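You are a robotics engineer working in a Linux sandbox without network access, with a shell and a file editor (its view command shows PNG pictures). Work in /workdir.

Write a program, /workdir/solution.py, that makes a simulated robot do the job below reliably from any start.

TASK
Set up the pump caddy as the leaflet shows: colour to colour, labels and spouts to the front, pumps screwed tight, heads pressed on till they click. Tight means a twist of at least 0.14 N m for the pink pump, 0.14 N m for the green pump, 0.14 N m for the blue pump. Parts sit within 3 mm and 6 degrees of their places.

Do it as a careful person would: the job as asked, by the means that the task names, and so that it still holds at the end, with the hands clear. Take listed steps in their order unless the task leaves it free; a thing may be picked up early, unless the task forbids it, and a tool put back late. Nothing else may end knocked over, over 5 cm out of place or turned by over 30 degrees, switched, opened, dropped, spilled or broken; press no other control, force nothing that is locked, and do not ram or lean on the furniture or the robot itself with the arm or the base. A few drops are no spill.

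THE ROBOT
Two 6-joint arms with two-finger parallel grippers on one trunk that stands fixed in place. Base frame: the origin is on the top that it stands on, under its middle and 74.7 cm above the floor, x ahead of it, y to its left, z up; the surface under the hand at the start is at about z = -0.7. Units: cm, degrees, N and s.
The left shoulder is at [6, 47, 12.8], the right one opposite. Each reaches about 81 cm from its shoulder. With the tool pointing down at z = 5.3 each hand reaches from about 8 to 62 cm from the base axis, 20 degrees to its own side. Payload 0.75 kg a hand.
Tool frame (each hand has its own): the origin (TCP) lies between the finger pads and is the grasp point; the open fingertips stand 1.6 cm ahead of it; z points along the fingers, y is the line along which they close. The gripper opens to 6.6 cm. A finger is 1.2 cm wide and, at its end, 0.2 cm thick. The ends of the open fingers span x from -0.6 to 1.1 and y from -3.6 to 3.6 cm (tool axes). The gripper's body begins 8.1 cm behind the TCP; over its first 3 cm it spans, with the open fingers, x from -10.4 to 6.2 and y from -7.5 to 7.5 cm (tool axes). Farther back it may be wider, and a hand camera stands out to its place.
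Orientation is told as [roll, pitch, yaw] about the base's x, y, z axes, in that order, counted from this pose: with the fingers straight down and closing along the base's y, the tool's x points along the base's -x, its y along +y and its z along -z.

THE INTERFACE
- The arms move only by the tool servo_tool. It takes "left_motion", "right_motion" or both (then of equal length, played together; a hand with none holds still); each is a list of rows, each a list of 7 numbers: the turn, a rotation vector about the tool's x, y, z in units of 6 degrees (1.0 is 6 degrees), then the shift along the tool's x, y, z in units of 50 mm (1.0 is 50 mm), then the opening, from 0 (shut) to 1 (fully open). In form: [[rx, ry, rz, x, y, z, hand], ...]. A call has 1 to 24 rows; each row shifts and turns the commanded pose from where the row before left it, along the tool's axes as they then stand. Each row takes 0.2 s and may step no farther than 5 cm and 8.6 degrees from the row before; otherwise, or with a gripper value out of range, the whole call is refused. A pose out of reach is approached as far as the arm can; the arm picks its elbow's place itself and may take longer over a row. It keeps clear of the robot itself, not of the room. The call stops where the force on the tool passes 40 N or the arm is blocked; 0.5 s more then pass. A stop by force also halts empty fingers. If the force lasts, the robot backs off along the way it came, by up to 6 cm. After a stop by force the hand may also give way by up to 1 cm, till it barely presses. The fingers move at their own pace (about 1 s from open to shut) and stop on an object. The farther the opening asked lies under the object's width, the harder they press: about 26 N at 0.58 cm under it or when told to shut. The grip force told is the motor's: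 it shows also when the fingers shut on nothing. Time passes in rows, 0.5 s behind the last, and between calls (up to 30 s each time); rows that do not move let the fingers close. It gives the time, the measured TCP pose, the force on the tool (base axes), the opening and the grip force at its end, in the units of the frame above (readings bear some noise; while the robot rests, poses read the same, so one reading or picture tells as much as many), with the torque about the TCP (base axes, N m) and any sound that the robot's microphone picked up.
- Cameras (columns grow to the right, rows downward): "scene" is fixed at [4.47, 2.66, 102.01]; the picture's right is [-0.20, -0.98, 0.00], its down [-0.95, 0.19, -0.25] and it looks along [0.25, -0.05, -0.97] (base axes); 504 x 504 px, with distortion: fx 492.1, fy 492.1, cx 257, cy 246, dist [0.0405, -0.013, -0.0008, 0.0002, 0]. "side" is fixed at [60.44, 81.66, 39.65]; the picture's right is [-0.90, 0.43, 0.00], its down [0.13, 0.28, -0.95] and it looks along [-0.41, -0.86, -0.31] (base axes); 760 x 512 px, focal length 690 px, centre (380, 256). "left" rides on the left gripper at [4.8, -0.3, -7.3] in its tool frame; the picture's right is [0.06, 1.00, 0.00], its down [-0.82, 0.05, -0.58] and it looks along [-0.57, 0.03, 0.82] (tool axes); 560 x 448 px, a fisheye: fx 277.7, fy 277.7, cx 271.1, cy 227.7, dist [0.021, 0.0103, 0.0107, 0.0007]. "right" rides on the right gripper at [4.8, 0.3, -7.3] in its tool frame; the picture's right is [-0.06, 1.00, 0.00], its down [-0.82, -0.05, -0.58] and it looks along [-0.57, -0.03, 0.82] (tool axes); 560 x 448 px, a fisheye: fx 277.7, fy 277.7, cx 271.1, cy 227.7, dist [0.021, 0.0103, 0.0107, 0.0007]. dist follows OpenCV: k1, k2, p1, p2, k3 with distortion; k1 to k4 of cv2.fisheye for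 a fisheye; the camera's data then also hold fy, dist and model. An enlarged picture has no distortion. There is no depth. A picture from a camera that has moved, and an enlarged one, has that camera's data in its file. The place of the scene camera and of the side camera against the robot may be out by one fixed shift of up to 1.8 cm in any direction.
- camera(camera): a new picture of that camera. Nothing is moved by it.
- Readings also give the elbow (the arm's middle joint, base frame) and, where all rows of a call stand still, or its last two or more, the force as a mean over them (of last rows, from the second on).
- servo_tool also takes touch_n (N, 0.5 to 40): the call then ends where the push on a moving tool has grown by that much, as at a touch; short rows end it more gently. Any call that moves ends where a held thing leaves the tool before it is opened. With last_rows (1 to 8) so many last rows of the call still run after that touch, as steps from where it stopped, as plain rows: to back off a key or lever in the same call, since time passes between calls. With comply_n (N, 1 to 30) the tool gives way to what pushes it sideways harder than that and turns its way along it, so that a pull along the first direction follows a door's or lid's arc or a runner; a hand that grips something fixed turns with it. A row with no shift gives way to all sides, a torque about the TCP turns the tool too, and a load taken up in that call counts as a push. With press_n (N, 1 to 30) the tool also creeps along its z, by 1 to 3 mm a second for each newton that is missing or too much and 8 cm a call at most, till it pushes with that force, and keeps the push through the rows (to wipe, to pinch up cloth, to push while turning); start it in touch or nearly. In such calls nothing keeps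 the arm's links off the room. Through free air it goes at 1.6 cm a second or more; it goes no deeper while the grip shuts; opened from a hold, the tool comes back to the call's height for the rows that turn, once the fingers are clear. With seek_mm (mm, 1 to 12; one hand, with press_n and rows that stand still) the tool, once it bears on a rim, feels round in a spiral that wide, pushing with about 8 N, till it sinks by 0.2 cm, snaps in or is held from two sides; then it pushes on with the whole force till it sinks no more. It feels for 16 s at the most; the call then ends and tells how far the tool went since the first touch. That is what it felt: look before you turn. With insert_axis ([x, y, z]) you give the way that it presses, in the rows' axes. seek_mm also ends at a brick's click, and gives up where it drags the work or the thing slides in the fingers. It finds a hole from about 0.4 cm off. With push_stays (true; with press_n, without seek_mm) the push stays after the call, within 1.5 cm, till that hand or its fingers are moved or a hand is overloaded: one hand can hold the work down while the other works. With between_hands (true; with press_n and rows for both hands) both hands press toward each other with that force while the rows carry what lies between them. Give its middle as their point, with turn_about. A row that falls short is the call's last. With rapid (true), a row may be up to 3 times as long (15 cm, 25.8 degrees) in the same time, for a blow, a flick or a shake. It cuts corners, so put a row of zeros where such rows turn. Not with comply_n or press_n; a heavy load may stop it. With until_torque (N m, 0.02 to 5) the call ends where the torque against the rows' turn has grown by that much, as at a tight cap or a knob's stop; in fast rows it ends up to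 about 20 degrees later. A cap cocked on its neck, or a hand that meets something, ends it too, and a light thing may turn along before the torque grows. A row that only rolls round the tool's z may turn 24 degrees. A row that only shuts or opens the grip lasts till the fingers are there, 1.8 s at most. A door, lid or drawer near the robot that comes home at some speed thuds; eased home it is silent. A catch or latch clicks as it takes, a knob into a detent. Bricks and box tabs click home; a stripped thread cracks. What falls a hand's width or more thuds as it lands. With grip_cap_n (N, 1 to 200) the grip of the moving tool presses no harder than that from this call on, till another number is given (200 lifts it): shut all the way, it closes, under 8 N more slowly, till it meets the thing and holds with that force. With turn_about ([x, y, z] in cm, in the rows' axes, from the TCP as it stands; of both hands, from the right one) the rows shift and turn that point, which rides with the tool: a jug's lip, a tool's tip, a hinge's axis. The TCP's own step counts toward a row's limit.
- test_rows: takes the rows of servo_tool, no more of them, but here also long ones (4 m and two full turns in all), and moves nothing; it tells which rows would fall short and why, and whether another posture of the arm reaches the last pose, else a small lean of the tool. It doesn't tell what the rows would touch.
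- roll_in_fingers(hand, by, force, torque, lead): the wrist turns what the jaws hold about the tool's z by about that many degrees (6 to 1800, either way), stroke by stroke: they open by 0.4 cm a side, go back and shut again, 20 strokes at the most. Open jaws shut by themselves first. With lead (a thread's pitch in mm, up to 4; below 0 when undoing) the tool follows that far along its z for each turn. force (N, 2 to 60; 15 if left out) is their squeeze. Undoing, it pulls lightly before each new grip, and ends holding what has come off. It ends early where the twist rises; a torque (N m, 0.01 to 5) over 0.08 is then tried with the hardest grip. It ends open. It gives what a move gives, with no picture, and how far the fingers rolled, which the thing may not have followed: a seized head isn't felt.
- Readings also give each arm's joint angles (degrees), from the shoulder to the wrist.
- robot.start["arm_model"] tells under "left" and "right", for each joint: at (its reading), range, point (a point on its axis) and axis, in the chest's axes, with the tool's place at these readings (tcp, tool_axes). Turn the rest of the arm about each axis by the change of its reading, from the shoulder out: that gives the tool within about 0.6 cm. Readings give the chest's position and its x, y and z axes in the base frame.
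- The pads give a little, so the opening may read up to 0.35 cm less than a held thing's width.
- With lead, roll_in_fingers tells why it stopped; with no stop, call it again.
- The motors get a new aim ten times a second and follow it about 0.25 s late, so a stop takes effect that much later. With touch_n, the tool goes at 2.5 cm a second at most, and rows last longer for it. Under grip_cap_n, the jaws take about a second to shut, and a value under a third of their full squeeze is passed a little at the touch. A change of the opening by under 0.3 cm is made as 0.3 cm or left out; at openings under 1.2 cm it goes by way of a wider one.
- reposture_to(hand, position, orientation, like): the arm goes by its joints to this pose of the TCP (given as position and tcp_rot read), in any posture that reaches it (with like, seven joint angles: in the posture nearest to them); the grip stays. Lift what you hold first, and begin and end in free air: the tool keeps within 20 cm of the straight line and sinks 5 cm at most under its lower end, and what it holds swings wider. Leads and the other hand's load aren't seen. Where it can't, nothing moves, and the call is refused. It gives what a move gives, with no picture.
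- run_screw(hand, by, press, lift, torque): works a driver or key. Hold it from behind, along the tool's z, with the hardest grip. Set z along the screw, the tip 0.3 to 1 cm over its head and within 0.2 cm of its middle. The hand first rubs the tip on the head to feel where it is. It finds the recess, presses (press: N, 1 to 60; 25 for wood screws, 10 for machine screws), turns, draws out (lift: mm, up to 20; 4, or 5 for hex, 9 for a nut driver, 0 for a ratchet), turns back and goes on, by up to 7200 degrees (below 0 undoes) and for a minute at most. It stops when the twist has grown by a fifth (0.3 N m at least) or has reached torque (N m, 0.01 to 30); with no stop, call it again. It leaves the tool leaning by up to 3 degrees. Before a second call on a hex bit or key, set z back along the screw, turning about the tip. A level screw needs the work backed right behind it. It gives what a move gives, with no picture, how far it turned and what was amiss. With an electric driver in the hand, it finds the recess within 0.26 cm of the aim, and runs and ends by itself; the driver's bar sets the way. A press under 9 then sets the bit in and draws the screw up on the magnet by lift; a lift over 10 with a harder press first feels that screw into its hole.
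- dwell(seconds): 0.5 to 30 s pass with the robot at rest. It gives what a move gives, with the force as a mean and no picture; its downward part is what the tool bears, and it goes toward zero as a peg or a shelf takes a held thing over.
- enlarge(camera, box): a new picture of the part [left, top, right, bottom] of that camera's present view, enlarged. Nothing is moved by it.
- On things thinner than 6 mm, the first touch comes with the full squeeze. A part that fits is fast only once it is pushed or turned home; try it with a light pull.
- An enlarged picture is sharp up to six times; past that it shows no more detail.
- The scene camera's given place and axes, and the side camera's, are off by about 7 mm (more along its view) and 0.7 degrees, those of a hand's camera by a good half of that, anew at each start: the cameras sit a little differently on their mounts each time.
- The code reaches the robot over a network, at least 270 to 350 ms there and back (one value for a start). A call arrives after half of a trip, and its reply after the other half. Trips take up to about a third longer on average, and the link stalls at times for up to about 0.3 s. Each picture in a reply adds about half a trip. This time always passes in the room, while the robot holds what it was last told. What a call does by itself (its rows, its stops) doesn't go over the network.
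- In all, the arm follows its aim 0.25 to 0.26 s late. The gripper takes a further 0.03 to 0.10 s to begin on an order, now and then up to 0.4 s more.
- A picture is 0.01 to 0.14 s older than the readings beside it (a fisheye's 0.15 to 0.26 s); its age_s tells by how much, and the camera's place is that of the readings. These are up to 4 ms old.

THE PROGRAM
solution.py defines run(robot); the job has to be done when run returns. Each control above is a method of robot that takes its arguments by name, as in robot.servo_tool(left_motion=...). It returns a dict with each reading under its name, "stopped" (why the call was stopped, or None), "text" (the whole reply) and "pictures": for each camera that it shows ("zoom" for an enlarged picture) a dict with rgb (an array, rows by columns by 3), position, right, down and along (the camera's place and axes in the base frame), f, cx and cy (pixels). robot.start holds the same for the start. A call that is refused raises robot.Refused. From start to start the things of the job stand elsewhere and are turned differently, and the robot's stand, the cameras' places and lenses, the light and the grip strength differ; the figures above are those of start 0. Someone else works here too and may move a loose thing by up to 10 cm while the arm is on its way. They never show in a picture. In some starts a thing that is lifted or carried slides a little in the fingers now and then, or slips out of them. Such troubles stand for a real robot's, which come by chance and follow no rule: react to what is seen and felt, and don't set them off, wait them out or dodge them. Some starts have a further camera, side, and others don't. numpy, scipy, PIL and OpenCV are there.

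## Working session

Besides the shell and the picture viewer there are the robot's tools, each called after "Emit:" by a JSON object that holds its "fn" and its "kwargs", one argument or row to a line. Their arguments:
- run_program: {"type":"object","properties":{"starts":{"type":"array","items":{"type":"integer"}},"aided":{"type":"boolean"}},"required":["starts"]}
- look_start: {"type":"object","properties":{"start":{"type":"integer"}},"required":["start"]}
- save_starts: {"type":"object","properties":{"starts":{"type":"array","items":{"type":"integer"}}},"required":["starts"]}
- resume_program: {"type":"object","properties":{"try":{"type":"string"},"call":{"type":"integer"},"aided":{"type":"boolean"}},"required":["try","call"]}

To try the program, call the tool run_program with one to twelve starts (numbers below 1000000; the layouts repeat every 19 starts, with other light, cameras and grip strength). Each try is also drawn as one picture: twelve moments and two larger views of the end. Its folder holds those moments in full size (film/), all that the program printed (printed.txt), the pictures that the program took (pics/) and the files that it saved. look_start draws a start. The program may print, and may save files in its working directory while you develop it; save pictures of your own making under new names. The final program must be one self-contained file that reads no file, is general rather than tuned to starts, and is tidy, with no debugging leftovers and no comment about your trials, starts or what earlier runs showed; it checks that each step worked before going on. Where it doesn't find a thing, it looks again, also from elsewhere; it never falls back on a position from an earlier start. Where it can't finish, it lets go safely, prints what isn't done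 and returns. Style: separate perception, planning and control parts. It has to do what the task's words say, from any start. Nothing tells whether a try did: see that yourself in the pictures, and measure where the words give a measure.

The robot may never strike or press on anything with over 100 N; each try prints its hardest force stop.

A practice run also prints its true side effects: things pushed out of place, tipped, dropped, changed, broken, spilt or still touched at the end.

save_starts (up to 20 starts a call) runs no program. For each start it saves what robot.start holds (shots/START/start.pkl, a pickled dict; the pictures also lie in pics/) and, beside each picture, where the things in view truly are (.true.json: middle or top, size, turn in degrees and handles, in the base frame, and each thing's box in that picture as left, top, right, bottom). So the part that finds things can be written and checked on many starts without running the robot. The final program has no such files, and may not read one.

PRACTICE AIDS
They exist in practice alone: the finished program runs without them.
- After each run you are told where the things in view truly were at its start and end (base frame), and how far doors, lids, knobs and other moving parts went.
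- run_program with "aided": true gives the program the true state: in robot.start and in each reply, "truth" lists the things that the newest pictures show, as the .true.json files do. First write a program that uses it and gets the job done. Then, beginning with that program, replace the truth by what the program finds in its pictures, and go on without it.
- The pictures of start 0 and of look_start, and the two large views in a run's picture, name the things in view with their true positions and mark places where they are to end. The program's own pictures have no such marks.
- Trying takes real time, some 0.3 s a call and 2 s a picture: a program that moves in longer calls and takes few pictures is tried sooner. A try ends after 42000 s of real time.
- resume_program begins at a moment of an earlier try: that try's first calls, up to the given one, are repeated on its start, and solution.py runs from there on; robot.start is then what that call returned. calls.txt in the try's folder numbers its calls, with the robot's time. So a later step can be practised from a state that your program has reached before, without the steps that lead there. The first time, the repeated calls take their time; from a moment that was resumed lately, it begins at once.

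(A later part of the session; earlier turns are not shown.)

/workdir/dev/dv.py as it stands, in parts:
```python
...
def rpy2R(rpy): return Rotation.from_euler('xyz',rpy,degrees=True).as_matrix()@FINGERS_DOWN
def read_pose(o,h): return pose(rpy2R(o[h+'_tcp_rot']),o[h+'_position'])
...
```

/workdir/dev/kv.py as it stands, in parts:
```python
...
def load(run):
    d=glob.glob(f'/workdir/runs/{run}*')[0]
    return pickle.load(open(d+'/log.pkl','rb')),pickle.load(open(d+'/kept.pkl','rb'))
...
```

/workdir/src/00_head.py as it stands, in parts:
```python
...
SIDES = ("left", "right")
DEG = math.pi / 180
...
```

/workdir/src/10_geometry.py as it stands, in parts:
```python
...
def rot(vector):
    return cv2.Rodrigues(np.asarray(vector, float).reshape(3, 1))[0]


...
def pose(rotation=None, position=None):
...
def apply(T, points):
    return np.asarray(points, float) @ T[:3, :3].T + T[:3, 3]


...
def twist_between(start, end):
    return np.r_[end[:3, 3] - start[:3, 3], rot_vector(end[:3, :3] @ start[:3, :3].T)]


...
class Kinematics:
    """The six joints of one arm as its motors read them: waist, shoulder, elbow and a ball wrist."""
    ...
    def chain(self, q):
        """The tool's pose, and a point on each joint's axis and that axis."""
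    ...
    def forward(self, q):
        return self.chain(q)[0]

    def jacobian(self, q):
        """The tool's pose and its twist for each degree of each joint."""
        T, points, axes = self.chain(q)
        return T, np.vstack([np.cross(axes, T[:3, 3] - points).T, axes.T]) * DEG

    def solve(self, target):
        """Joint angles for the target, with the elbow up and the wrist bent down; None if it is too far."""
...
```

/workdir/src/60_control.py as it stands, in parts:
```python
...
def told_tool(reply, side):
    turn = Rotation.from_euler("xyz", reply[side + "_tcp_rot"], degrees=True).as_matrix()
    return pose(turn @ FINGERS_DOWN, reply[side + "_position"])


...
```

Emit:
{"fn": "run_program", "kwargs": {
  "starts": [11,8],
  "aided": true
}}

```text
start 11: the program ran to its end; ended at 301 s after 152 calls; force stops 0; side effects: pumps blue bottle is still touched; picture: runs/011_start11/film.png
truly, at the start (base frame, cm): pink shampoo bottle middle [36.6, 21.2, 6.1], turned 107.0 degrees; green conditioner bottle middle [46.9, 13.6, 6.1], turned -100.0 degrees; blue body wash bottle middle [26.4, 24.1, 6.1], turned 152.0 degrees; drip trough middle [45.9, -14.3, 1.9], turned 77.0 degrees; pink pump middle [25.2, -29.8, 7.1], turned -91.0 degrees; pink pump head middle [31.0, -21.5, 2.0], turned 177.0 degrees; green pump middle [39.2, -30.0, 7.1], turned -91.0 degrees; green pump head middle [23.5, -23.0, 2.0], turned 38.0 degrees; blue pump middle [32.2, -29.9, 7.1], turned -91.0 degrees; blue pump head middle [37.8, -22.0, 2.0], turned -91.0 degrees; pump caddy middle [28.4, -4.4, 2.7], turned -91.0 degrees; caddy work board middle [44.4, -4.5, 4.6], turned -91.0 degrees; caddy leaflet middle [61.4, 1.3, 14.1], turned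 -91.0 degrees; orange coupling middle [30.7, 37.4, 1.7], turned -99.0 degrees; green coupling middle [21.3, 37.4, 1.7], turned -99.0 degrees; inlet block middle [47.3, 40.9, 4.8], turned -91.0 degrees
truly, at the end (base frame, cm): pink shampoo bottle middle [31.1, 2.8, 6.9], turned -91.0 degrees; green conditioner bottle middle [31.0, -4.4, 6.9], turned -89.0 degrees; blue body wash bottle middle [26.4, 24.2, 7.8], turned 152.0 degrees; drip trough middle [25.0, -4.2, 4.5], turned 89.0 degrees; pink pump middle [25.2, -29.8, 7.1], turned -91.0 degrees; pink pump head middle [31.0, -21.5, 2.0], turned 177.0 degrees; green pump middle [39.2, -30.0, 7.1], turned -91.0 degrees; green pump head middle [23.5, -23.0, 2.0], turned 38.0 degrees; blue pump middle [32.2, -29.9, 7.1], turned -91.0 degrees; blue pump head middle [37.8, -22.0, 2.0], turned -91.0 degrees; orange coupling middle [30.7, 37.4, 1.7], turned -99.0 degrees; green coupling middle [21.3, 37.4, 1.7], turned -99.0 degrees; blue coupling middle [26.1, 43.4, 1.7], turned -99.0 degrees; pink coupling middle [35.5, 43.3, 1.7], turned -99.0 degrees; blue pyjama shorts middle [31.6, -65.3, 3.3], its own corners (two of the hem, then the upper outer ends) [[30.5, -70.1, 0.1], [42.3, -69.6, 0.1], [43.8, -58.7, 0.4], [28.9, -56.0, 0.3]], the middle of its top edge [39.2, -63.2, 0.1], 19% lying open; inlet block middle [47.3, 40.9, 4.8], turned -91.0 degrees
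ne 1964, in install
    self.insert(part, leg)
    ~~~~~~~~~~~^^^^^^^^^^^
  File "solution.py", line 1912, in insert
    self.go(arm, arm.solve(shifted(leg.end, Z * (part.depth + 3)) @ inverse(arm.hold)))
    ~~~~~~~^^^^^^^^^^^^^^^^^^^^^^^^^^^^^^^^^^^^^^^^^^^^^^^^^^^^^^^^^^^^^^^^^^^^^^^^^^^^
  File "solution.py", line 1765, in go
    arm.travel(plan_route(arm, self.world, goal, margin))
               ~~~~~~~~~~^^^^^^^^^^^^^^^^^^^^^^^^^^^^^^^
  File "solution.py", line 1427, in plan_route
    raise Trouble(f"the {arm.side} arm has no free way")
<run_path>.Trouble: the left arm has no free way

start 8: the program ran to its end; ended at 249 s after 130 calls; force stops 0; side effects: pumps green bottle is still touched; picture: runs/011_start8/film.png
truly, at the start (base frame, cm): pink shampoo bottle middle [45.6, 17.5, 5.2], turned -110.0 degrees; green conditioner bottle middle [32.9, 9.5, 5.2], turned 138.0 degrees; blue body wash bottle middle [13.7, 23.3, 4.3], turned 43.0 degrees; drip trough middle [44.0, -5.9, 0.9], turned 77.0 degrees; pink pump middle [21.9, -32.5, 6.1], turned -94.0 degrees; pink pump head middle [28.0, -24.9, 1.1], turned -94.0 degrees; green pump middle [35.8, -33.6, 6.1], turned -94.0 degrees; green pump head middle [21.0, -24.4, 1.1], turned -94.0 degrees; blue pump middle [28.9, -33.0, 6.1], turned -94.0 degrees; blue pump head middle [35.0, -25.5, 1.1], turned -94.0 degrees; pump caddy middle [26.8, -7.3, 1.7], turned -94.0 degrees; caddy work board middle [42.8, -8.5, 3.7], turned -94.0 degrees; caddy leaflet middle [60.1, -3.9, 13.2], turned -94.0 degrees; orange coupling middle [32.0, 34.2, 0.7], turned -103.0 degrees; inlet block middle [48.8, 36.6, 3.8], turned -94.0 degrees; green coupling middle [22.6, 34.9, 0.7],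 turned -103.0 degrees
truly, at the end (base frame, cm): pink shampoo bottle middle [29.9, -0.2, 6.0], turned -94.0 degrees; green conditioner bottle middle [32.8, 9.5, 7.0], turned 137.0 degrees; blue body wash bottle middle [13.7, 23.3, 4.3], turned 43.0 degrees; drip trough middle [23.3, -7.0, 3.5], turned 86.0 degrees; pink pump middle [21.9, -32.5, 6.1], turned -94.0 degrees; pink pump head middle [28.0, -24.9, 1.1], turned -94.0 degrees; green pump middle [35.8, -33.6, 6.1], turned -94.0 degrees; green pump head middle [21.0, -24.4, 1.1], turned -94.0 degrees; blue pump middle [28.9, -33.0, 6.1], turned -94.0 degrees; blue pump head middle [35.0, -25.5, 1.1], turned -94.0 degrees; pump caddy middle [26.8, -7.3, 1.7], turned -94.0 degrees; caddy work board middle [42.8, -8.5, 3.7], turned -94.0 degrees; orange coupling middle [32.0, 34.2, 0.7], turned -103.0 degrees; blue pyjama shorts middle [25.8, -68.3, 2.3], its own corners (two of the hem, then the upper outer ends) [[24.4, -73.0, -0.9], [36.2, -73.3, -0.8], [38.5, -62.6, -0.5], [23.8, -58.8, -0.7]], the middle of its top edge [33.6, -66.8, -0.8], 19% lying open; caddy leaflet middle [60.1, -3.9, 13.2], turned -94.0 degrees; inlet block middle [48.8, 36.6, 3.8], turned -94.0 degrees
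ne 1964, in install
    self.insert(part, leg)
    ~~~~~~~~~~~^^^^^^^^^^^
  File "solution.py", line 1912, in insert
    self.go(arm, arm.solve(shifted(leg.end, Z * (part.depth + 3)) @ inverse(arm.hold)))
    ~~~~~~~^^^^^^^^^^^^^^^^^^^^^^^^^^^^^^^^^^^^^^^^^^^^^^^^^^^^^^^^^^^^^^^^^^^^^^^^^^^^
  File "solution.py", line 1765, in go
    arm.travel(plan_route(arm, self.world, goal, margin))
               ~~~~~~~~~~^^^^^^^^^^^^^^^^^^^^^^^^^^^^^^^
  File "solution.py", line 1427, in plan_route
    raise Trouble(f"the {arm.side} arm has no free way")
<run_path>.Trouble: the left arm has no free way
```

```bash
cd /workdir && sed -n '/calib/,$p' runs/011_start11/log.txt | grep -v "^ \|Traceback" | cut -c1-170 | tail -n +8
```

```text
[48] fix right sup 0.94 n 337 [-0.01  0.03  0.05  0.08  0.06  0.01]
[48] calib [-1.04 -0.31 -0.27  3.45  1.86 -1.33  0.00  0.15  0.05 -0.17  0.03  0.00] [ 0.37  0.43 -0.17  0.00  0.00 -0.02] [ 0.09 -0.18  0.26 -0.00  0.00  0.00]
[48] trough (array([ 9.77, 17.61, -0.18]), 168) 
[48] pink bottle (array([-25.64,   7.92,   0.12]), 17) [ 0.00  0.00  0.00  0.00]
[48] green bottle (array([-18.14,  18.36,   0.06]), -9) [ 0.00  0.00  0.00  0.00]
[48] blue bottle (array([-28.52,  -2.29,   0.05]), 62) [ 0.00  0.00  0.00  0.00]
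[48] pink pump (array([25.45, -2.89,  8.47]), -6) 
[48] green pump (array([ 25.43,  11.07,   8.45]), -6) 
[48] blue pump (array([ 25.44,   4.10,   8.46]), 0) 
[48] pink head (array([18.58,  2.74, -0.00]), -93) 
[48] green head (array([17.49, -5.65,  0.01]), 129) 
[48] blue head (array([17.47, 11.02, -0.01]), 0) 
[48] LEG trough right lean 0 at [-2.50  0.00  2.00] cost 0.30 True [ 0.00 -3.43  2.40]
[51] fix right sup 0.96 n 49 [-0.04  0.03  0.03 -0.03 -0.04 -0.00]
[51] measure trough sup 0.96 n 154 [ 0.07  0.06  0.11 -0.04 -0.29 -0.37] at [ 9.84 17.67 -0.07]
[53] fix right sup 0.98 n 25 [ 0.01  0.01  0.01  0.01 -0.04  0.02]
[53] measure trough sup 0.96 n 154 [-0.02 -0.00  0.01 -0.01 -0.09  0.02] at [ 9.82 17.67 -0.05]
[54] feel 12 left [ 0.07 -0.06  0.08  0.08  0.05 -0.11] F [ 0.09  0.21  3.10] w 5.41  
[54] settled [ 0.07 -0.06  0.08  0.08  0.05 -0.11] [ 0.07 -0.06  0.08]
[55] gripped trough 3.72 33.1
[56] measure trough sup 0.92 n 147 [-0.01 -0.02 -0.02  0.09  0.34 -0.07] at [ 9.81 17.68 -0.07]
[56] fix right sup 0.88 n 4 [ 0.01  0.01 -0.03  0.05 -0.01  0.01]
[59] measure trough sup 0.84 n 134 [-0.02 -0.01  0.02 -0.03  0.29  0.14] at [-0.03 -3.42  6.68]
[59] measure trough sup 0.72 n 108 [-0.45 -0.22 -0.75 -1.41  4.97 -0.89] at [-0.46 -3.63  5.90]
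[59] fix right sup 0.80 n 113 [ 0.05  0.02 -0.02 -0.05 -0.06  0.03]
[60] settled [-0.03 -0.01  0.06  0.02  0.07 -0.03] [-0.04 -0.01  0.06]
[61] measure trough sup 0.66 n 105 [-0.04 -0.04  0.25  0.00  0.48  0.38] at [-0.00 -3.45  4.77]
[61] measure trough sup 0.65 n 104 [-0.42 -0.05  0.27 -0.18  0.50  0.43] at [-0.39 -3.45  4.79]
[61] fix right sup 0.84 n 155 [ 0.01 -0.02  0.01  0.06  0.02  0.02]
[62] settled [-0.03 -0.02 -0.02 -0.19 -0.25  0.17] [-0.02 -0.04 -0.03]
[63] feel 8 left [-0.04  0.08 -1.92 -0.08 -0.26 -0.08] F [ 2.51 -1.08 -1.19] w 3.72 stopped in row 6 (right hand): the force on the tool changed 
[63] gap 0.435111806736141
[64] measure trough sup 0.73 n 111 [-0.06 -0.09  0.02 -0.18  1.76  0.72] at [-0.03 -3.57  2.83]
[64] measure trough sup 0.70 n 105 [-0.05 -0.13  0.01 -0.66  1.95  1.10] at [-0.02 -3.62  2.82]
[64] fix right sup 0.88 n 195 [ 0.01  0.00 -0.03 -0.05  0.08  0.03]
[65] feel 12 left [ 0.16  0.08 -1.84 -0.13 -1.03 -0.59] F [ 2.10 -0.68  1.31] w 3.72 stopped in row 6 (right hand): the force on the tool changed 
[65] gap 0.3796812231125837 bout the tool's z of: [190.0, -150.0]
chest position: [-0.01, -0.01, 12.8]
chest axes: [[1.0, 0.0, 0.0], [0.0, 1.0, 0.0], [0.0, 0.0, 1.0]]
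stopped in row 6 (right hand): the force on the tool changed by as much as was asked; the commanded pose now lies on the row's line, as far along as the tool got
[66] measure trough sup 0.78 n 118 [ 0.00 -0.00  0.02 -0.13  0.95  0.04] at [-0.20 -3.50  2.79]
[66] measure trough sup 0.73 n 106 [ 0.03 -0.42 -0.15 -0.30  2.54 -0.85] at [-0.17 -3.93  2.62]
[66] fix right sup 0.90 n 200 [ 0.01  0.02 -0.00 -0.02 -0.03 -0.02]
[69] fix right sup 0.90 n 248 [-0.01 -0.02  0.01 -0.04  0.04  0.02]
[69] measure trough sup 0.84 n 132 [ 0.05  0.10 -0.01 -0.00 -0.09 -0.90] at [-0.14 -3.38  2.78]
[69] measure trough sup 0.84 n 135 [ 0.00 -0.46  0.67 -0.09 -0.18 -0.83] at [-0.19 -3.95  3.46]
[72] fix right sup 0.00 n 0 [ 0.00  0.00  0.00  0.00  0.00  0.00]
[72] measure pink bottle sup 0.93 n 111 [ 0.05  0.05 -0.16  0.39 -0.14  0.70] at [-25.58   7.97  -0.04]
[72] pink bottle side 0 coloured 1.00 facing 0.43
[72] pink bottle side 1 coloured 1.00 facing 0.63
[76] fix left sup 0.93 n 22 [-0.01  0.04  0.01  0.01 -0.18  0.17]
[76] measure pink bottle sup 0.97 n 116 [-0.23 -0.25 -0.01 -0.03  0.02 -0.60] at [-25.81   7.72  -0.05]
[76] pink bottle side 2 coloured 0.00 facing 0.43
[76] pink bottle side 3 coloured 1.00 facing 0.65
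[76] LEG pink bottle left lean 0 at [ 0.00  0.00  7.40] cost 0.13 True [-7.20  2.65  0.60]
[79] fix left sup 0.84 n 4 [ 0.02  0.06 -0.00  0.06  0.02  0.05]
[79] measure pink bottle sup 1.00 n 130 [ 0.05 -0.00  0.13 -0.25  0.28 -0.02] at [-25.76   7.72   0.07]
[81] fix left sup 1.00 n 5 [ 0.02  0.07  0.01  0.06 -0.01  0.06]
[81] measure pink bottle sup 0.98 n 132 [-0.01 -0.02  0.02 -0.05  0.12 -0.07] at [-25.77   7.70   0.09]
[82] feel 12 left [-0.07  0.01 -0.39 -0.29  0.37  0.23] F [-0.52  0.60  3.40] w 6.6  
[83] settled [-0.01 -0.03 -0.30 -0.53  0.25  0.18] [-0.01 -0.03 -0.30]
[84] gripped pink bottle 4.69 32.0
[85] measure pink bottle sup 0.75 n 152 [ 0.02 -0.01 -0.12 -0.32 -0.14  0.16] at [-25.75   7.71  -0.04]
[85] measure pink bottle sup 0.76 n 154 [ 0.03 -0.01 -0.13 -0.39 -0.18  0.21] at [-25.74   7.71  -0.05]
[85] fix left sup 0.57 n 1 [ 0.01  0.01  0.01  0.00 -0.01  0.01]
[89] measure pink bottle sup 0.82 n 165 [ 0.01 -0.00 -0.03  0.20 -0.03 -0.18] at [-7.09  2.23  5.94]
[89] measure pink bottle sup 0.79 n 159 [ 0.01  0.00 -0.04  0.27 -0.02 -0.27] at [-7.09  2.23  5.94]
[89] fix left sup 0.90 n 168 [-0.00  0.01 -0.02 -0.03  0.11 -0.05]
[94] settled [ 0.02 -0.08 -0.03 -0.03 -0.04 -0.04] [ 0.02 -0.09 -0.03]
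[95] measure pink bottle sup 0.77 n 154 [-0.01  0.02 -0.02  0.25  0.03  0.25] at [-7.24  2.76  4.58]
[95] measure pink bottle sup 0.75 n 151 [-0.01  0.02 -0.02  0.27  0.02  0.36] at [-7.24  2.76  4.58]
[95] fix left sup 0.91 n 164 [ 0.01 -0.00 -0.01  0.01  0.02  0.02]
[98] settled [ 0.00  0.02  0.02 -0.13  0.02 -0.15] [-0.00 -0.00  0.02]
[99] feel 8 left [ 0.04  0.11 -1.64 -0.14  0.43 -0.06] F [-6.22 -3.16 -4.60] w 4.69 stopped in row 13 (left hand): the force on the tool changed 
[99] gap 0.14309310688920684
[100] measure pink bottle sup 0.75 n 129 [-0.00 -0.07  0.03 -0.58  0.06 -0.60] at [-7.19  2.50  0.77]
[100] measure pink bottle sup 0.73 n 126 [-0.01 -0.11  0.04 -0.91  0.08 -1.37] at [-7.19  2.46  0.78]
[100] fix left sup 0.85 n 150 [-0.00 -0.01  0.01  0.09  0.04  0.01]
[101] feel 12 left [-0.05  0.09 -1.76 -0.10  0.33  0.30] F [-7.90 -4.49 -3.00] w 4.69  
[101] gap 0.2631918319174563 ght_width: 5.42
right_grip_force: 0.1
right_joint angles: [-23.9, -26.1, 0.0, 105.3, -0.2, 99.5, -23.9]
right_elbow: [-1.2, -43.8, 42.4]
left joints allow a turn about the tool's z of: [50.0, -290.0]
chest position: [-0.01, -0.01, 12.8]
chest axes: [[1.0, 0.0, 0.0], [0.0, 1.0, 0.0], [0.0, 0.0, 1.0]]
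[102] measure pink bottle sup 0.76 n 130 [-0.00 -0.06  0.01 -0.43  0.00 -1.01] at [-7.11  2.50  0.84]
[102] measure pink bottle sup 0.74 n 127 [-0.01 -0.07  0.02 -0.50  0.03 -1.19] at [-7.11  2.49  0.84]
[102] fix left sup 0.85 n 147 [-0.01 -0.00 -0.00  0.04  0.05  0.04]
[105] fix left sup 0.86 n 171 [ 0.01 -0.01  0.00 -0.07 -0.06 -0.02]
[105] measure pink bottle sup 1.00 n 90 [-0.02  0.14  0.06  0.13  0.15  1.23] at [-7.14  2.64  0.90]
[108] fix left sup 0.82 n 32 [ 0.05  0.11  0.06 -0.03 -0.25  0.17]
[108] measure green bottle sup 0.91 n 107 [-0.09 -0.20 -0.26 -0.10  0.02  0.56] at [-18.22  18.16  -0.21]
[108] green bottle side 0 coloured 0.00 facing 0.58
[108] green bottle side 3 coloured 1.00 facing 0.46
[108] LEG green bottle left lean -15 at [ 0.00  0.00  7.40] cost 0.22 True [ 0.00  2.65  0.60]
[110] fix left sup 0.95 n 53 [ 0.05  0.05  0.02 -0.02 -0.22  0.20]
[110] measure green bottle sup 0.93 n 124 [-0.00  0.14  0.11  0.06  0.06 -0.42] at [-18.22  18.30  -0.10]
[112] fix left sup 0.97 n 55 [ 0.00  0.01  0.00  0.02 -0.05  0.04]
[112] measure green bottle sup 0.95 n 137 [-0.00  0.04  0.01  0.13 -0.04  0.21] at [-18.23  18.34  -0.09]
[113] feel 12 left [ 0.01 -0.08  0.01  0.14 -0.27  0.02] F [ 0.37  1.12  3.40] w 6.39  
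[113] settled [ 0.01 -0.08  0.01  0.14 -0.27  0.02] [ 0.01 -0.08  0.01]
[114] gripped green bottle 4.69 32.5
[115] measure green bottle sup 0.76 n 158 [ 0.20 -0.06 -0.00 -0.75 -0.30  0.03] at [-18.01  18.29  -0.12]
[115] measure green bottle sup 0.76 n 158 [ 0.21 -0.08 -0.00 -0.84 -0.34 -0.40] at [-18.01  18.27  -0.12]
[115] fix left sup 0.98 n 17 [-0.00  0.00 -0.00  0.02  0.01  0.02]
[118] measure green bottle sup 0.76 n 152 [ 0.00  0.05 -0.25  0.34 -0.08 -0.29] at [-0.04  2.66  6.58]
[118] measure green bottle sup 0.78 n 155 [ 0.00  0.05 -0.25  0.35 -0.05 -0.34] at [-0.04  2.66  6.58]
[118] fix left sup 0.65 n 37 [ 0.01 -0.01 -0.02 -0.02 -0.03 -0.03]
[123] settled [-0.00  0.01  0.32  0.21 -0.28  0.06] [ 0.04  0.04  0.32]
[124] measure green bottle sup 0.72 n 141 [ 0.09 -0.05 -0.02 -0.26 -0.30 -0.31] at [ 0.06  2.56  4.25]
[124] measure green bottle sup 0.77 n 150 [ 0.23 -0.15 -0.03 -0.88 -0.94 -1.29] at [ 0.20  2.46  4.24]
[124] fix left sup 0.69 n 36 [ 0.01 -0.01 -0.01 -0.02 -0.01 -0.01]
[128] settled [-0.01  0.02  0.02 -0.05  0.03 -0.25] [-0.01  0.01  0.02]
[129] feel 8 left [-0.12  0.11 -3.98  0.11  0.49 -0.04] F [ 7.81  4.26  0.10] w 4.69 stopped in row 3 (left hand): the force on the tool changed  
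[129] gap 2.4850606181755537
[130] measure green bottle sup 0.71 n 127 [ 0.04 -0.03 -0.00 -0.17 -0.19 -0.24] at [ 0.24  2.51  3.04]
[130] measure green bottle sup 0.84 n 148 [ 0.15 -0.13 -0.01 -0.74 -0.67 -1.31] at [ 0.35  2.41  3.03]
[130] fix left sup 0.41 n 24 [ 0.02  0.00 -0.02  0.01 -0.02  0.01]
[131] feel 12 left [-0.17  0.21 -2.34 -0.24  0.80  0.39] F [ 2.89  0.66  1.60] w 4.69  
[131] gap 0.8480242448970824 ht_width: 5.42
right_grip_force: 0.0
right_joint angles: [-23.9, -26.1, 0.0, 105.3, -0.2, 99.5, -23.9]
right_elbow: [-1.2, -43.8, 42.4]
left joints allow a turn about the tool's z of: [140.0, -200.0]
chest position: [-0.01, -0.01, 12.8]
chest axes: [[1.0, 0.0, 0.0], [0.0, 1.0, 0.0], [0.0, 0.0, 1.0]]
[132] measure green bottle sup 0.83 n 141 [ 0.02  0.04  0.01  0.28 -0.41  0.06] at [ 0.32  2.51  1.42]
[132] measure green bottle sup 0.88 n 149 [-0.06  0.13  0.02  0.77 -0.12  1.17] at [ 0.24  2.60  1.43]
[132] fix left sup 0.63 n 38 [ 0.01  0.02 -0.02  0.03 -0.01 -0.02]
[135] fix left sup 0.65 n 75 [ 0.00 -0.00 -0.00 -0.02 -0.01 -0.07]
[135] measure green bottle sup 0.88 n 80 [-0.23  0.25 -0.44 -0.11  0.22  1.37] at [ 0.09  2.76  0.98]
[139] fix left sup 0.00 n 0 [ 0.00  0.00  0.00  0.00  0.00  0.00]
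[139] measure blue bottle sup 0.77 n 90 [-0.05 -0.08 -0.00 -0.01  0.06  0.51] at [-28.57  -2.37   0.05]
[139] measure blue bottle sup 0.77 n 90 [-0.05 -0.08 -0.00 -0.01  0.05  0.64] at [-28.58  -2.37   0.04]
[139] blue bottle side 0 coloured 1.00 facing 0.48
[139] blue bottle side 1 coloured 1.00 facing 0.57
[142] fix left sup 0.85 n 43 [-0.02  0.03  0.03  0.08 -0.11  0.14]
[142] measure blue bottle sup 0.87 n 97 [ 0.05  0.02  0.03  0.11 -0.09  0.80] at [-28.52  -2.35   0.07]
[142] blue bottle side 2 coloured 0.00 facing 0.41
[142] blue bottle side 3 coloured 1.00 facing 0.48
[142] LEG blue bottle left lean -30 at [ 0.00  0.00  7.40] cost 2.19 True [ 7.20  2.65  0.60]
[145] fix left sup 0.70 n 2 [-0.00 -0.00 -0.00 -0.01  0.00 -0.01]
[145] measure blue bottle sup 0.86 n 120 [ 0.04  0.10  0.02  0.02 -0.01 -1.30] at [-28.48  -2.26   0.09]
[147] fix left sup 0.00 n 0 [ 0.00  0.00  0.00  0.00  0.00  0.00]
[147] measure blue bottle sup 0.85 n 129 [ 0.01  0.03  0.00 -0.07  0.01  0.00] at [-28.47  -2.22   0.10]
[147] measure blue bottle sup 0.85 n 129 [ 0.01  0.03  0.00 -0.07  0.01  0.00] at [-28.47  -2.22   0.10]
[148] feel 12 left [-0.13 -0.03 -0.10 -0.17  0.45 -0.09] F [ 5.18  6.10 -0.81] w 6.39  
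[149] settled [-0.03  0.03 -0.07 -0.09  0.33  0.01] [-0.03  0.03 -0.07]
[150] gripped blue bottle 4.69 32.8
[151] measure blue bottle sup 0.81 n 169 [-0.04 -0.17 -0.03  0.13 -0.05 -0.07] at [-28.52  -2.40   0.06]
[151] measure blue bottle sup 0.81 n 169 [-0.03 -0.17 -0.03  0.22 -0.11 -0.13] at [-28.52  -2.40   0.06]
[151] fix left sup 0.00 n 0 [ 0.00  0.00  0.00  0.00  0.00  0.00]
[152] TROUBLE the left arm has no free way
<run_path>.Trouble: the left arm has no free way
```

```bash
cd /workdir/dev && cat > cl.py <<'EOF'
# usage: cl.py RUN a b [side]  -> calls with commanded shift (base axes) and readings
from kv import *
L,K=load(sys.argv[1]); a,b=int(sys.argv[2]),int(sys.argv[3])
last={}
for i,(n,k,o) in enumerate(L[:b+1]):
    side=k.get('hand') or ('left' if 'left_motion' in k else 'right' if 'right_motion' in k else None)
    if side and i>=a:
        T0=last[side]; T=T0.copy()
        for r in k.get(side+'_motion',[]): T=T@pose(rot(np.array(r[:3])*6*DEG),np.array(r[3:6])*5)
        print(i,n[:5],side[0],len(k.get(side+'_motion',[])),{x:v for x,v in k.items() if 'motion' not in x and x!='hand'},'cmd',T[:3,3]-T0[:3,3],'went',np.array(o[side+'_position'])-T0[:3,3],'F',np.array(o[side+'_contact_force']),'t',o['time_s'],'w',o[side+'_width'],(o['stopped'] or '')[:int(sys.argv[4]) if len(sys.argv)>4 else 50],o.get('sound',''))
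    for s in SIDES:
        if s+'_position' in o: last[s]=read_pose(o,s)
EOF
python3 cl.py 011_start11 94 104; python3 cl.py 011_start11 118 134; python3 - <<'EOF'
from kv import *
L,K=load('011_start11'); print(L[101][2]['text']); print([k for k in L[101][2]])
EOF
```

```text
94 servo l 3 {} cmd [-0.02 -0.00 -0.01] went [ 0.00  0.00  0.00] F [  7.10 -12.70   0.50] t 193.3 w 4.69  
96 servo l 3 {} cmd [ 0.21  0.13 -2.04] went [-0.08  0.03 -0.79] F [ 2.00 -5.30  0.50] t 195.3 w 4.69  
97 servo l 3 {} cmd [ 0.06 -0.13  0.39] went [ 0.02 -0.03  0.42] F [-3.00  5.00 -3.20] t 196.8 w 4.69  
98 servo l 3 {} cmd [-0.07  0.12 -0.41] went [-0.03  0.01 -0.26] F [ 1.90 -4.50  0.60] t 198.2 w 4.69  
99 servo l 15 {'touch_n': 8} cmd [-0.02 -0.05 -4.90] went [-0.08  0.03 -3.25] F [-3.00  6.30 -4.60] t 201.6 w 4.69 stopped in row 13 (left hand): the force on the to 
101 servo l 7 {'touch_n': 12} cmd [-0.22 -0.14 -0.24] went [ 0.00 -0.09  0.10] F [-4.30  8.00 -3.00] t 204.7 w 4.69  
103 servo l 1 {} cmd [ 0.00  0.00  0.00] went [-0.03  0.00  0.00] F [-4.10  7.90 -1.70] t 206.6 w 6.39  
104 servo l 8 {} cmd [ 0.16  0.06  8.56] went [ 0.02  0.04  8.51] F [-4.50 10.30 -5.20] t 209.1 w 6.39  
119 servo l 4 {} cmd [ 0.33  0.09 -3.79] went [ 0.13 -0.15 -2.41] F [ 0.60 -1.80  0.70] t 238.4 w 4.69  
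120 servo l 3 {} cmd [-0.25 -0.02  1.98] went [-0.09  0.01 -0.48] F [ 3.80 -9.50 -1.60] t 239.8 w 4.69  
121 servo l 3 {} cmd [ 0.06  0.11  0.36] went [-0.02  0.09  0.12] F [  8.00 -15.30  -0.60] t 241.2 w 4.69  
122 servo l 3 {} cmd [ 0.10 -0.17  0.56] went [ 0.04  0.00  0.15] F [ 0.40 -1.70 -7.40] t 242.6 w 4.69  
123 servo l 3 {} cmd [-0.06  0.14 -0.09] went [-0.01  0.00  0.31] F [  7.40 -15.20  -0.20] t 244.1 w 4.69  
125 servo l 3 {} cmd [-0.16 -0.04 -0.48] went [-0.01  0.14 -0.44] F [  8.20 -15.60  -0.60] t 246.1 w 4.69  
126 servo l 3 {} cmd [ 0.02 -0.12  0.19] went [ 0.04 -0.04  0.01] F [ 5.00 -9.80 -2.20] t 247.6 w 4.69  
127 servo l 3 {} cmd [-0.01 -0.02  0.05] went [ 0.01 -0.06  0.07] F [  6.00 -13.50  -1.70] t 249.0 w 4.69  
128 servo l 3 {} cmd [ 0.05  0.09  0.02] went [-0.04  0.00  0.09] F [ 3.70 -8.40 -2.60] t 250.4 w 4.69  
129 servo l 15 {'touch_n': 8} cmd [ 0.03  0.33 -6.93] went [-0.11 -0.13 -0.92] F [ 4.10 -7.90  0.10] t 252.6 w 4.69 stopped in row 3 (left hand): the force on the too 
131 servo l 12 {'touch_n': 12} cmd [-0.08 -0.00 -2.51] went [-0.10 -0.02 -1.58] F [ 0.60 -2.90  1.60] t 256.6 w 4.69  
133 servo l 1 {} cmd [ 0.00  0.00  0.00] went [ 0.00  0.09 -0.26] F [ 2.00 -4.00  3.30] t 258.4 w 6.39  
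134 servo l 9 {} cmd [  0.01   1.84  10.45] went [-0.09  1.61  8.21] F [ 1.60 -1.30 -4.90] t 261.0 w 6.39  
time_s: 204.7
left_position: [31.32, 2.69, 10.43]
left_tcp_rot: [-2.7, 3.4, 175.9]
left_contact_force: [-4.3, 8.0, -3.0]
left_mean force: [-0.95, 3.0, -1.44]
left_wrist_torque: [-0.21, -0.07, -0.01]
left_width: 4.69
left_grip_force: 32.7
left_joint angles: [62.0, 33.4, 0.0, 64.7, -4.4, 82.4, -121.5]
left_elbow: [16.12, 27.98, 34.58]
right_position: [26.16, -56.0, 28.05]
right_tcp_rot: [-0.8, -1.2, -0.1]
right_contact_force: [0.4, 1.0, -0.9]
right_mean force: [0.36, 0.83, -0.34]
right_wrist_torque: [-0.05, 0.03, -0.02]
right_width: 5.42
right_grip_force: 0.1
right_joint angles: [-23.9, -26.1, 0.0, 105.3, -0.2, 99.5, -23.9]
right_elbow: [-1.2, -43.8, 42.4]
left joints allow a turn about the tool's z of: [50.0, -290.0]
chest position: [-0.01, -0.01, 12.8]
chest axes: [[1.0, 0.0, 0.0], [0.0, 1.0, 0.0], [0.0, 0.0, 1.0]]
['stopped', 'text', 'time_s', 'left_position', 'left_tcp_rot', 'left_contact_force', 'left_mean force', 'left_wrist_torque', 'left_width', 'left_grip_force', 'left_joint angles', 'left_elbow', 'right_position', 'right_tcp_rot', 'right_contact_force', 'right_mean force', 'right_wrist_torque', 'right_width', 'right_grip_force', 'right_joint angles', 'right_elbow', "left joints allow a turn about the tool's z of", 'chest position', 'chest axes', 'truth', 'pictures']
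```

```bash
cd /workdir/dev && cat > jl.py <<'EOF'
# joint-level view: commanded (integrated) vs measured
from kv import *
L,K=load(sys.argv[1]); a,b=int(sys.argv[2]),int(sys.argv[3]); side=sys.argv[4]
kin=Kinematics(L[0][2],side); T=told_tool(L[0][2],side); ql=None
def ik(T):
    q=kin.solve(T)
    for _ in range(2):
        F,J=kin.jacobian(q); q=q+np.linalg.solve(J,twist_between(F,T))
    return q
for i,(n,k,o) in enumerate(L[:b+1]):
    if n=='reposture_to' and k['hand']==side: T=pose(rpy2R(k['orientation']),k['position'])
    elif side+'_motion' in k:
        for r in k[side+'_motion']: T=T@pose(rot(np.array(r[:3])*6*DEG),np.array(r[3:6])*5)
    else: continue
    q=ik(told_tool(o,side))
    if i>=a: print(i,n[:3],len(k.get(side+'_motion',[])),'moved',q-ql,'lag',ik(T)-q,'STOP' if o['stopped'] else '', q.round() if i==a else '')
    ql=q
EOF
python3 jl.py 011_start11 86 99 left; python3 jl.py 011_start11 107 129 left
```

```text
86 ser 4 moved [-0.02 -0.60 -2.21  0.10  3.68 -0.00] lag [ 0.23 -2.90 -1.08 -0.49  0.20  0.43]  [42.00 12.00 97.00 -5.00 72.00 55.00]
87 ser 24 moved [ 10.09  10.22 -39.59   0.50  29.11 -88.26] lag [ 0.55 -0.52 -1.41 -0.52  0.44  0.04]  
88 ser 24 moved [ 10.32  10.70  -2.17   0.45  -7.82 -88.72] lag [ 0.37 -2.71 -1.33 -0.89  0.64  0.20]  
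90 ser 4 moved [-0.25 -0.01  2.12 -0.95 -2.47  0.03] lag [ 0.12 -2.85 -0.48 -0.89 -0.09  0.42]  
91 ser 3 moved [ 0.03 -0.01  0.42  0.36 -0.43 -0.06] lag [ 0.52 -2.89 -0.58 -0.71  0.06  0.47]  
92 ser 3 moved [ 0.00  0.00  0.00  0.00  0.00  0.00] lag [ 0.55 -2.92 -0.50 -0.85  0.01  0.47]  
93 ser 3 moved [ 0.00  0.00  0.00  0.00  0.00  0.00] lag [ 0.57 -2.95 -0.44 -0.85 -0.03  0.47]  
94 ser 3 moved [ 0.00  0.00  0.00  0.00  0.00  0.00] lag [ 0.60 -2.97 -0.39 -0.85 -0.06  0.47]  
96 ser 3 moved [ 0.05 -0.01  1.52  0.02 -1.40 -0.24] lag [ 0.07 -1.22 -1.02 -0.47  0.43  0.09]  
97 ser 3 moved [-0.02 -0.03 -0.76  0.05  0.69 -0.18] lag [ 0.06 -1.15 -1.08 -0.42  0.18  0.48]  
98 ser 3 moved [ 0.00 -0.09  0.65  0.06 -0.62  0.34] lag [ 0.04 -1.02 -1.00 -0.41  0.41  0.35]  
99 ser 15 moved [-0.05  0.28  5.73  0.25 -6.33 -0.24] lag [ 0.05  0.04  0.36 -0.62 -1.66 -0.00] STOP 
107 ser 24 moved [-29.54 -34.96  68.25  28.54 -68.41  78.48] lag [ 0.04  0.10 -0.16 -0.54 -0.24  0.66]  [ 32.00  -2.00 120.00  23.00  27.00 -43.00]
109 ser 11 moved [  1.93  31.98 -56.38 -14.80  54.27 -26.11] lag [ 0.10  0.03 -1.27 -0.16  0.63 -0.08]  
111 ser 3 moved [ 0.00  0.87  0.44  0.52 -0.97 -1.25] lag [-0.01 -0.00 -0.51  0.08  0.23 -0.10]  
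113 ser 13 moved [ 1.42  2.99  4.34  0.00 -7.32 -0.24] lag [ 0.12 -0.34  0.04  0.35 -0.22 -0.29]  
114 ser 1 moved [ 0.04  0.07 -0.03  0.04  0.06 -0.08] lag [ 0.08 -0.42  0.07  0.30 -0.28 -0.21]  
116 ser 4 moved [-0.01  0.05 -2.72 -0.62  3.39  0.92] lag [-0.02 -2.52 -0.81  0.15  0.18  0.16]  
117 ser 23 moved [ 27.47   3.86 -17.44  -7.01   5.65  39.04] lag [ 0.13 -1.97 -0.16  0.03 -0.06 -0.33]  
119 ser 4 moved [-0.11  1.20  2.35  0.20 -2.64 -0.30] lag [-0.32 -1.19  0.96  0.52 -0.83 -0.23]  
120 ser 3 moved [ 0.01 -0.01  0.93  0.19 -0.77  0.34] lag [-0.15 -3.45  0.56  0.41 -0.43 -0.16]  
121 ser 3 moved [-0.06 -0.24  0.20  0.11  0.06 -0.57] lag [-0.09 -3.60  0.41 -0.02 -0.33  0.03]  
122 ser 3 moved [-0.02 -0.18  0.06 -0.04 -0.11  0.30] lag [-0.07 -3.68 -0.17 -0.00 -0.28  0.10]  
123 ser 3 moved [-0.00 -0.23 -0.16  0.04  0.17 -0.08] lag [-0.06 -3.66  0.50 -0.06 -0.52  0.06]  
125 ser 3 moved [ 0.05 -0.27  1.29 -0.30 -0.92  0.55] lag [ 0.21 -3.49  0.29 -0.22 -0.59 -0.01]  
126 ser 3 moved [ 0.05  0.02 -0.03 -0.19 -0.13 -0.30] lag [ 0.23 -3.55  0.08 -0.12 -0.54 -0.02]  
127 ser 3 moved [ 0.10 -0.07  0.01 -0.23 -0.19  0.16] lag [ 0.15 -3.53  0.06  0.09 -0.39  0.15]  
128 ser 3 moved [-0.01 -0.18  0.16  0.13 -0.11  0.28] lag [-0.06 -3.39 -0.10  0.35 -0.09 -0.10]  
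129 ser 15 moved [ 0.04 -0.02  1.84  0.37 -2.11 -0.36] lag [-0.31 -0.39  5.78  0.31 -6.61 -1.08] STOP 
```

```bash
cd /workdir/dev && cat > fr.py <<'EOF'
from kv import *
def series(run,side):
    L,K=load(run); kin=Kinematics(L[0][2],side); T=None; ql=None; out=[]
    def ik(T):
        q=kin.solve(T)
        if q is None: return None
        for _ in range(2):
            F,J=kin.jacobian(q); q=q+np.linalg.solve(J,twist_between(F,T))
        return q
    for i,(n,k,o) in enumerate(L):
        if n=='reposture_to' and k['hand']==side: T=pose(rpy2R(k['orientation']),k['position']); Ts=[]
        elif side+'_motion' in k and T is not None:
            Ts=[T]
            for r in k[side+'_motion']: T=T@pose(rot(np.array(r[:3])*6*DEG),np.array(r[3:6])*5); Ts.append(T)
        else:
            if n=='roll_in_fingers' and k['hand']==side: T=None
            continue
        if o['stopped']: T=None; continue
        q=ik(told_tool(o,side))
        if len(Ts)>4 and ql is not None and np.allclose(Ts[-1],Ts[-3]):
            Q=[ik(t) for t in Ts[-6:]]
            if all(x is not None for x in Q):
                d=np.diff(Q,axis=0)[:-2]; way=np.where(np.all(d>0.05,0)&(q-ql>2),1,np.where(np.all(d<-0.05,0)&(q-ql<-2),-1,0))
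                _,pts,ax=kin.chain(q); F=kin.forward(q); masses=[((pts[1]+pts[2])/2,.8,1),((pts[2]+pts[4])/2,.9,2),(apply(F,[0,0,-12]),1.0,5)]
                tau=np.array([sum(m*np.cross(ax[j],p-pts[j])[2] for p,m,last in masses if j<=last) for j in range(6)])*-0.098
                out.append((i,q,way,Q[-1]-q,tau,k[side+'_motion'][-1][6]==0))
        ql=q
    return out
if __name__=='__main__':
  for run in sys.argv[1:]:
    for side in SIDES:
        S=series(run,side); print(run,side,len(S))
        for j in range(6):
            R=[(w[j],l[j],t[j]) for i,q,w,l,t,h in S if w[j] and not h]
            if len(R)<7: continue
            w,l,t=np.array(R).T; A=np.c_[np.ones(len(w)),w,t,w*abs(t)]; x=np.linalg.solve(A.T@A+1e-3*np.eye(4),A.T@l); A2=A[:,:2]; x2=np.linalg.lstsq(A2,l,rcond=None)[0]
            print('  j',j+1,len(w),'c,h,c_tau,h_tau',x,'res %.2f'%np.std(l-A@x),'simple',x2,'res %.2f'%np.std(l-A2@x2),'tau %.1f..%.1f'%(t.min(),t.max()))
EOF
python3 fr.py 010_start0 010_start4 011_start11
```

```text
010_start0 left 17
  j 1 9 c,h,c_tau,h_tau [-0.09  0.19  0.00  0.00] res 0.14 simple [-0.09  0.19] res 0.14 tau -0.0..-0.0
  j 2 11 c,h,c_tau,h_tau [-0.35  0.25 -0.11  0.11] res 0.20 simple [-0.84  0.68] res 0.37 tau 2.4..10.5
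  j 3 13 c,h,c_tau,h_tau [ 2.22 -1.61 -0.68  0.57] res 0.29 simple [-0.61  0.77] res 0.34 tau 3.7..4.4
  j 4 10 c,h,c_tau,h_tau [ 0.00  0.01 -0.79  0.10] res 0.13 simple [ 0.07  0.18] res 0.19 tau -0.4..0.3
  j 5 12 c,h,c_tau,h_tau [ 0.07  0.15  0.24  0.83] res 0.22 simple [ 0.07  0.25] res 0.23 tau -0.4..0.2
  j 6 15 c,h,c_tau,h_tau [ 0.05  0.13 -0.30  0.11] res 0.16 simple [ 0.05  0.13] res 0.16 tau -0.0..0.0
010_start0 right 24
  j 1 13 c,h,c_tau,h_tau [-0.14  0.19  0.00  0.00] res 0.18 simple [-0.14  0.19] res 0.18 tau -0.0..-0.0
  j 2 15 c,h,c_tau,h_tau [-0.04  0.62 -0.16  0.05] res 0.20 simple [-0.81  0.60] res 0.30 tau 2.5..9.8
  j 3 21 c,h,c_tau,h_tau [ 0.48  0.16 -0.20  0.09] res 0.25 simple [-0.33  0.54] res 0.26 tau 2.8..4.3
  j 4 13 c,h,c_tau,h_tau [ 0.03  0.10 -0.11  0.74] res 0.08 simple [ 0.02  0.23] res 0.15 tau -0.4..0.4
  j 5 21 c,h,c_tau,h_tau [ 0.05  0.27 -0.31  0.25] res 0.16 simple [ 0.09  0.29] res 0.16 tau -0.4..0.1
  j 6 18 c,h,c_tau,h_tau [-0.20  0.24  0.00 -0.05] res 0.29 simple [-0.20  0.24] res 0.29 tau -0.0..0.0
010_start4 left 16
  j 1 9 c,h,c_tau,h_tau [ 0.11  0.09  0.00  0.00] res 0.21 simple [ 0.11  0.09] res 0.21 tau -0.0..-0.0
  j 2 11 c,h,c_tau,h_tau [-0.13  0.42 -0.16  0.08] res 0.21 simple [-0.91  0.61] res 0.47 tau 2.4..10.6
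  j 3 13 c,h,c_tau,h_tau [ 1.59 -0.84 -0.45  0.29] res 0.40 simple [-0.27  0.39] res 0.41 tau 3.4..4.3
  j 4 11 c,h,c_tau,h_tau [-0.06  0.10 -0.61  0.17] res 0.13 simple [-0.04  0.24] res 0.20 tau -0.5..0.3
  j 5 10 c,h,c_tau,h_tau [ 0.02 -0.01  0.44  0.58] res 0.14 simple [-0.03  0.06] res 0.17 tau -0.4..0.3
  j 6 14 c,h,c_tau,h_tau [ 0.20  0.19 -0.02  0.05] res 0.25 simple [ 0.20  0.19] res 0.25 tau -0.0..0.0
010_start4 right 25
  j 1 11 c,h,c_tau,h_tau [-0.05  0.14  0.00  0.00] res 0.13 simple [-0.05  0.14] res 0.13 tau -0.0..-0.0
  j 2 14 c,h,c_tau,h_tau [ 0.27  0.88 -0.20  0.03] res 0.11 simple [-1.09  0.81] res 0.51 tau 2.4..10.1
  j 3 19 c,h,c_tau,h_tau [ 1.49 -1.24 -0.42  0.41] res 0.19 simple [-0.21  0.45] res 0.23 tau 2.7..4.5
  j 4 13 c,h,c_tau,h_tau [-0.01  0.08 -0.55  0.61] res 0.09 simple [-0.00  0.24] res 0.19 tau -0.3..0.4
  j 5 21 c,h,c_tau,h_tau [-0.14  0.12 -0.07 -0.15] res 0.14 simple [-0.13  0.09] res 0.14 tau -0.4..0.3
  j 6 22 c,h,c_tau,h_tau [-0.10  0.15  0.03  0.11] res 0.15 simple [-0.10  0.15] res 0.15 tau -0.0..0.0
011_start11 left 23
  j 2 9 c,h,c_tau,h_tau [-0.74 -0.58 -0.14  0.26] res 0.20 simple [-0.75  0.43] res 0.24 tau 2.6..9.5
  j 3 13 c,h,c_tau,h_tau [ 0.23  1.31 -0.16 -0.21] res 0.20 simple [-0.43  0.44] res 0.22 tau 3.4..4.4
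  j 4 8 c,h,c_tau,h_tau [ 0.03 -0.05  0.61  1.46] res 0.27 simple [ 0.03  0.13] res 0.29 tau -0.4..0.2
  j 5 13 c,h,c_tau,h_tau [ 0.03  0.17 -0.18  0.41] res 0.19 simple [ 0.01  0.22] res 0.21 tau -0.4..0.4
  j 6 9 c,h,c_tau,h_tau [ 0.01  0.16  0.06 -0.07] res 0.17 simple [ 0.01  0.16] res 0.17 tau -0.0..0.0
011_start11 right 13
  j 2 8 c,h,c_tau,h_tau [-0.12  0.42 -0.17  0.09] res 0.11 simple [-0.91  0.54] res 0.24 tau 2.4..9.9
  j 3 8 c,h,c_tau,h_tau [ 1.17  2.32 -0.37 -0.49] res 0.15 simple [-0.33  0.31] res 0.17 tau 4.0..4.3
  j 5 10 c,h,c_tau,h_tau [-0.02  0.27  0.48  0.99] res 0.15 simple [-0.05  0.32] res 0.17 tau -0.0..0.5
```

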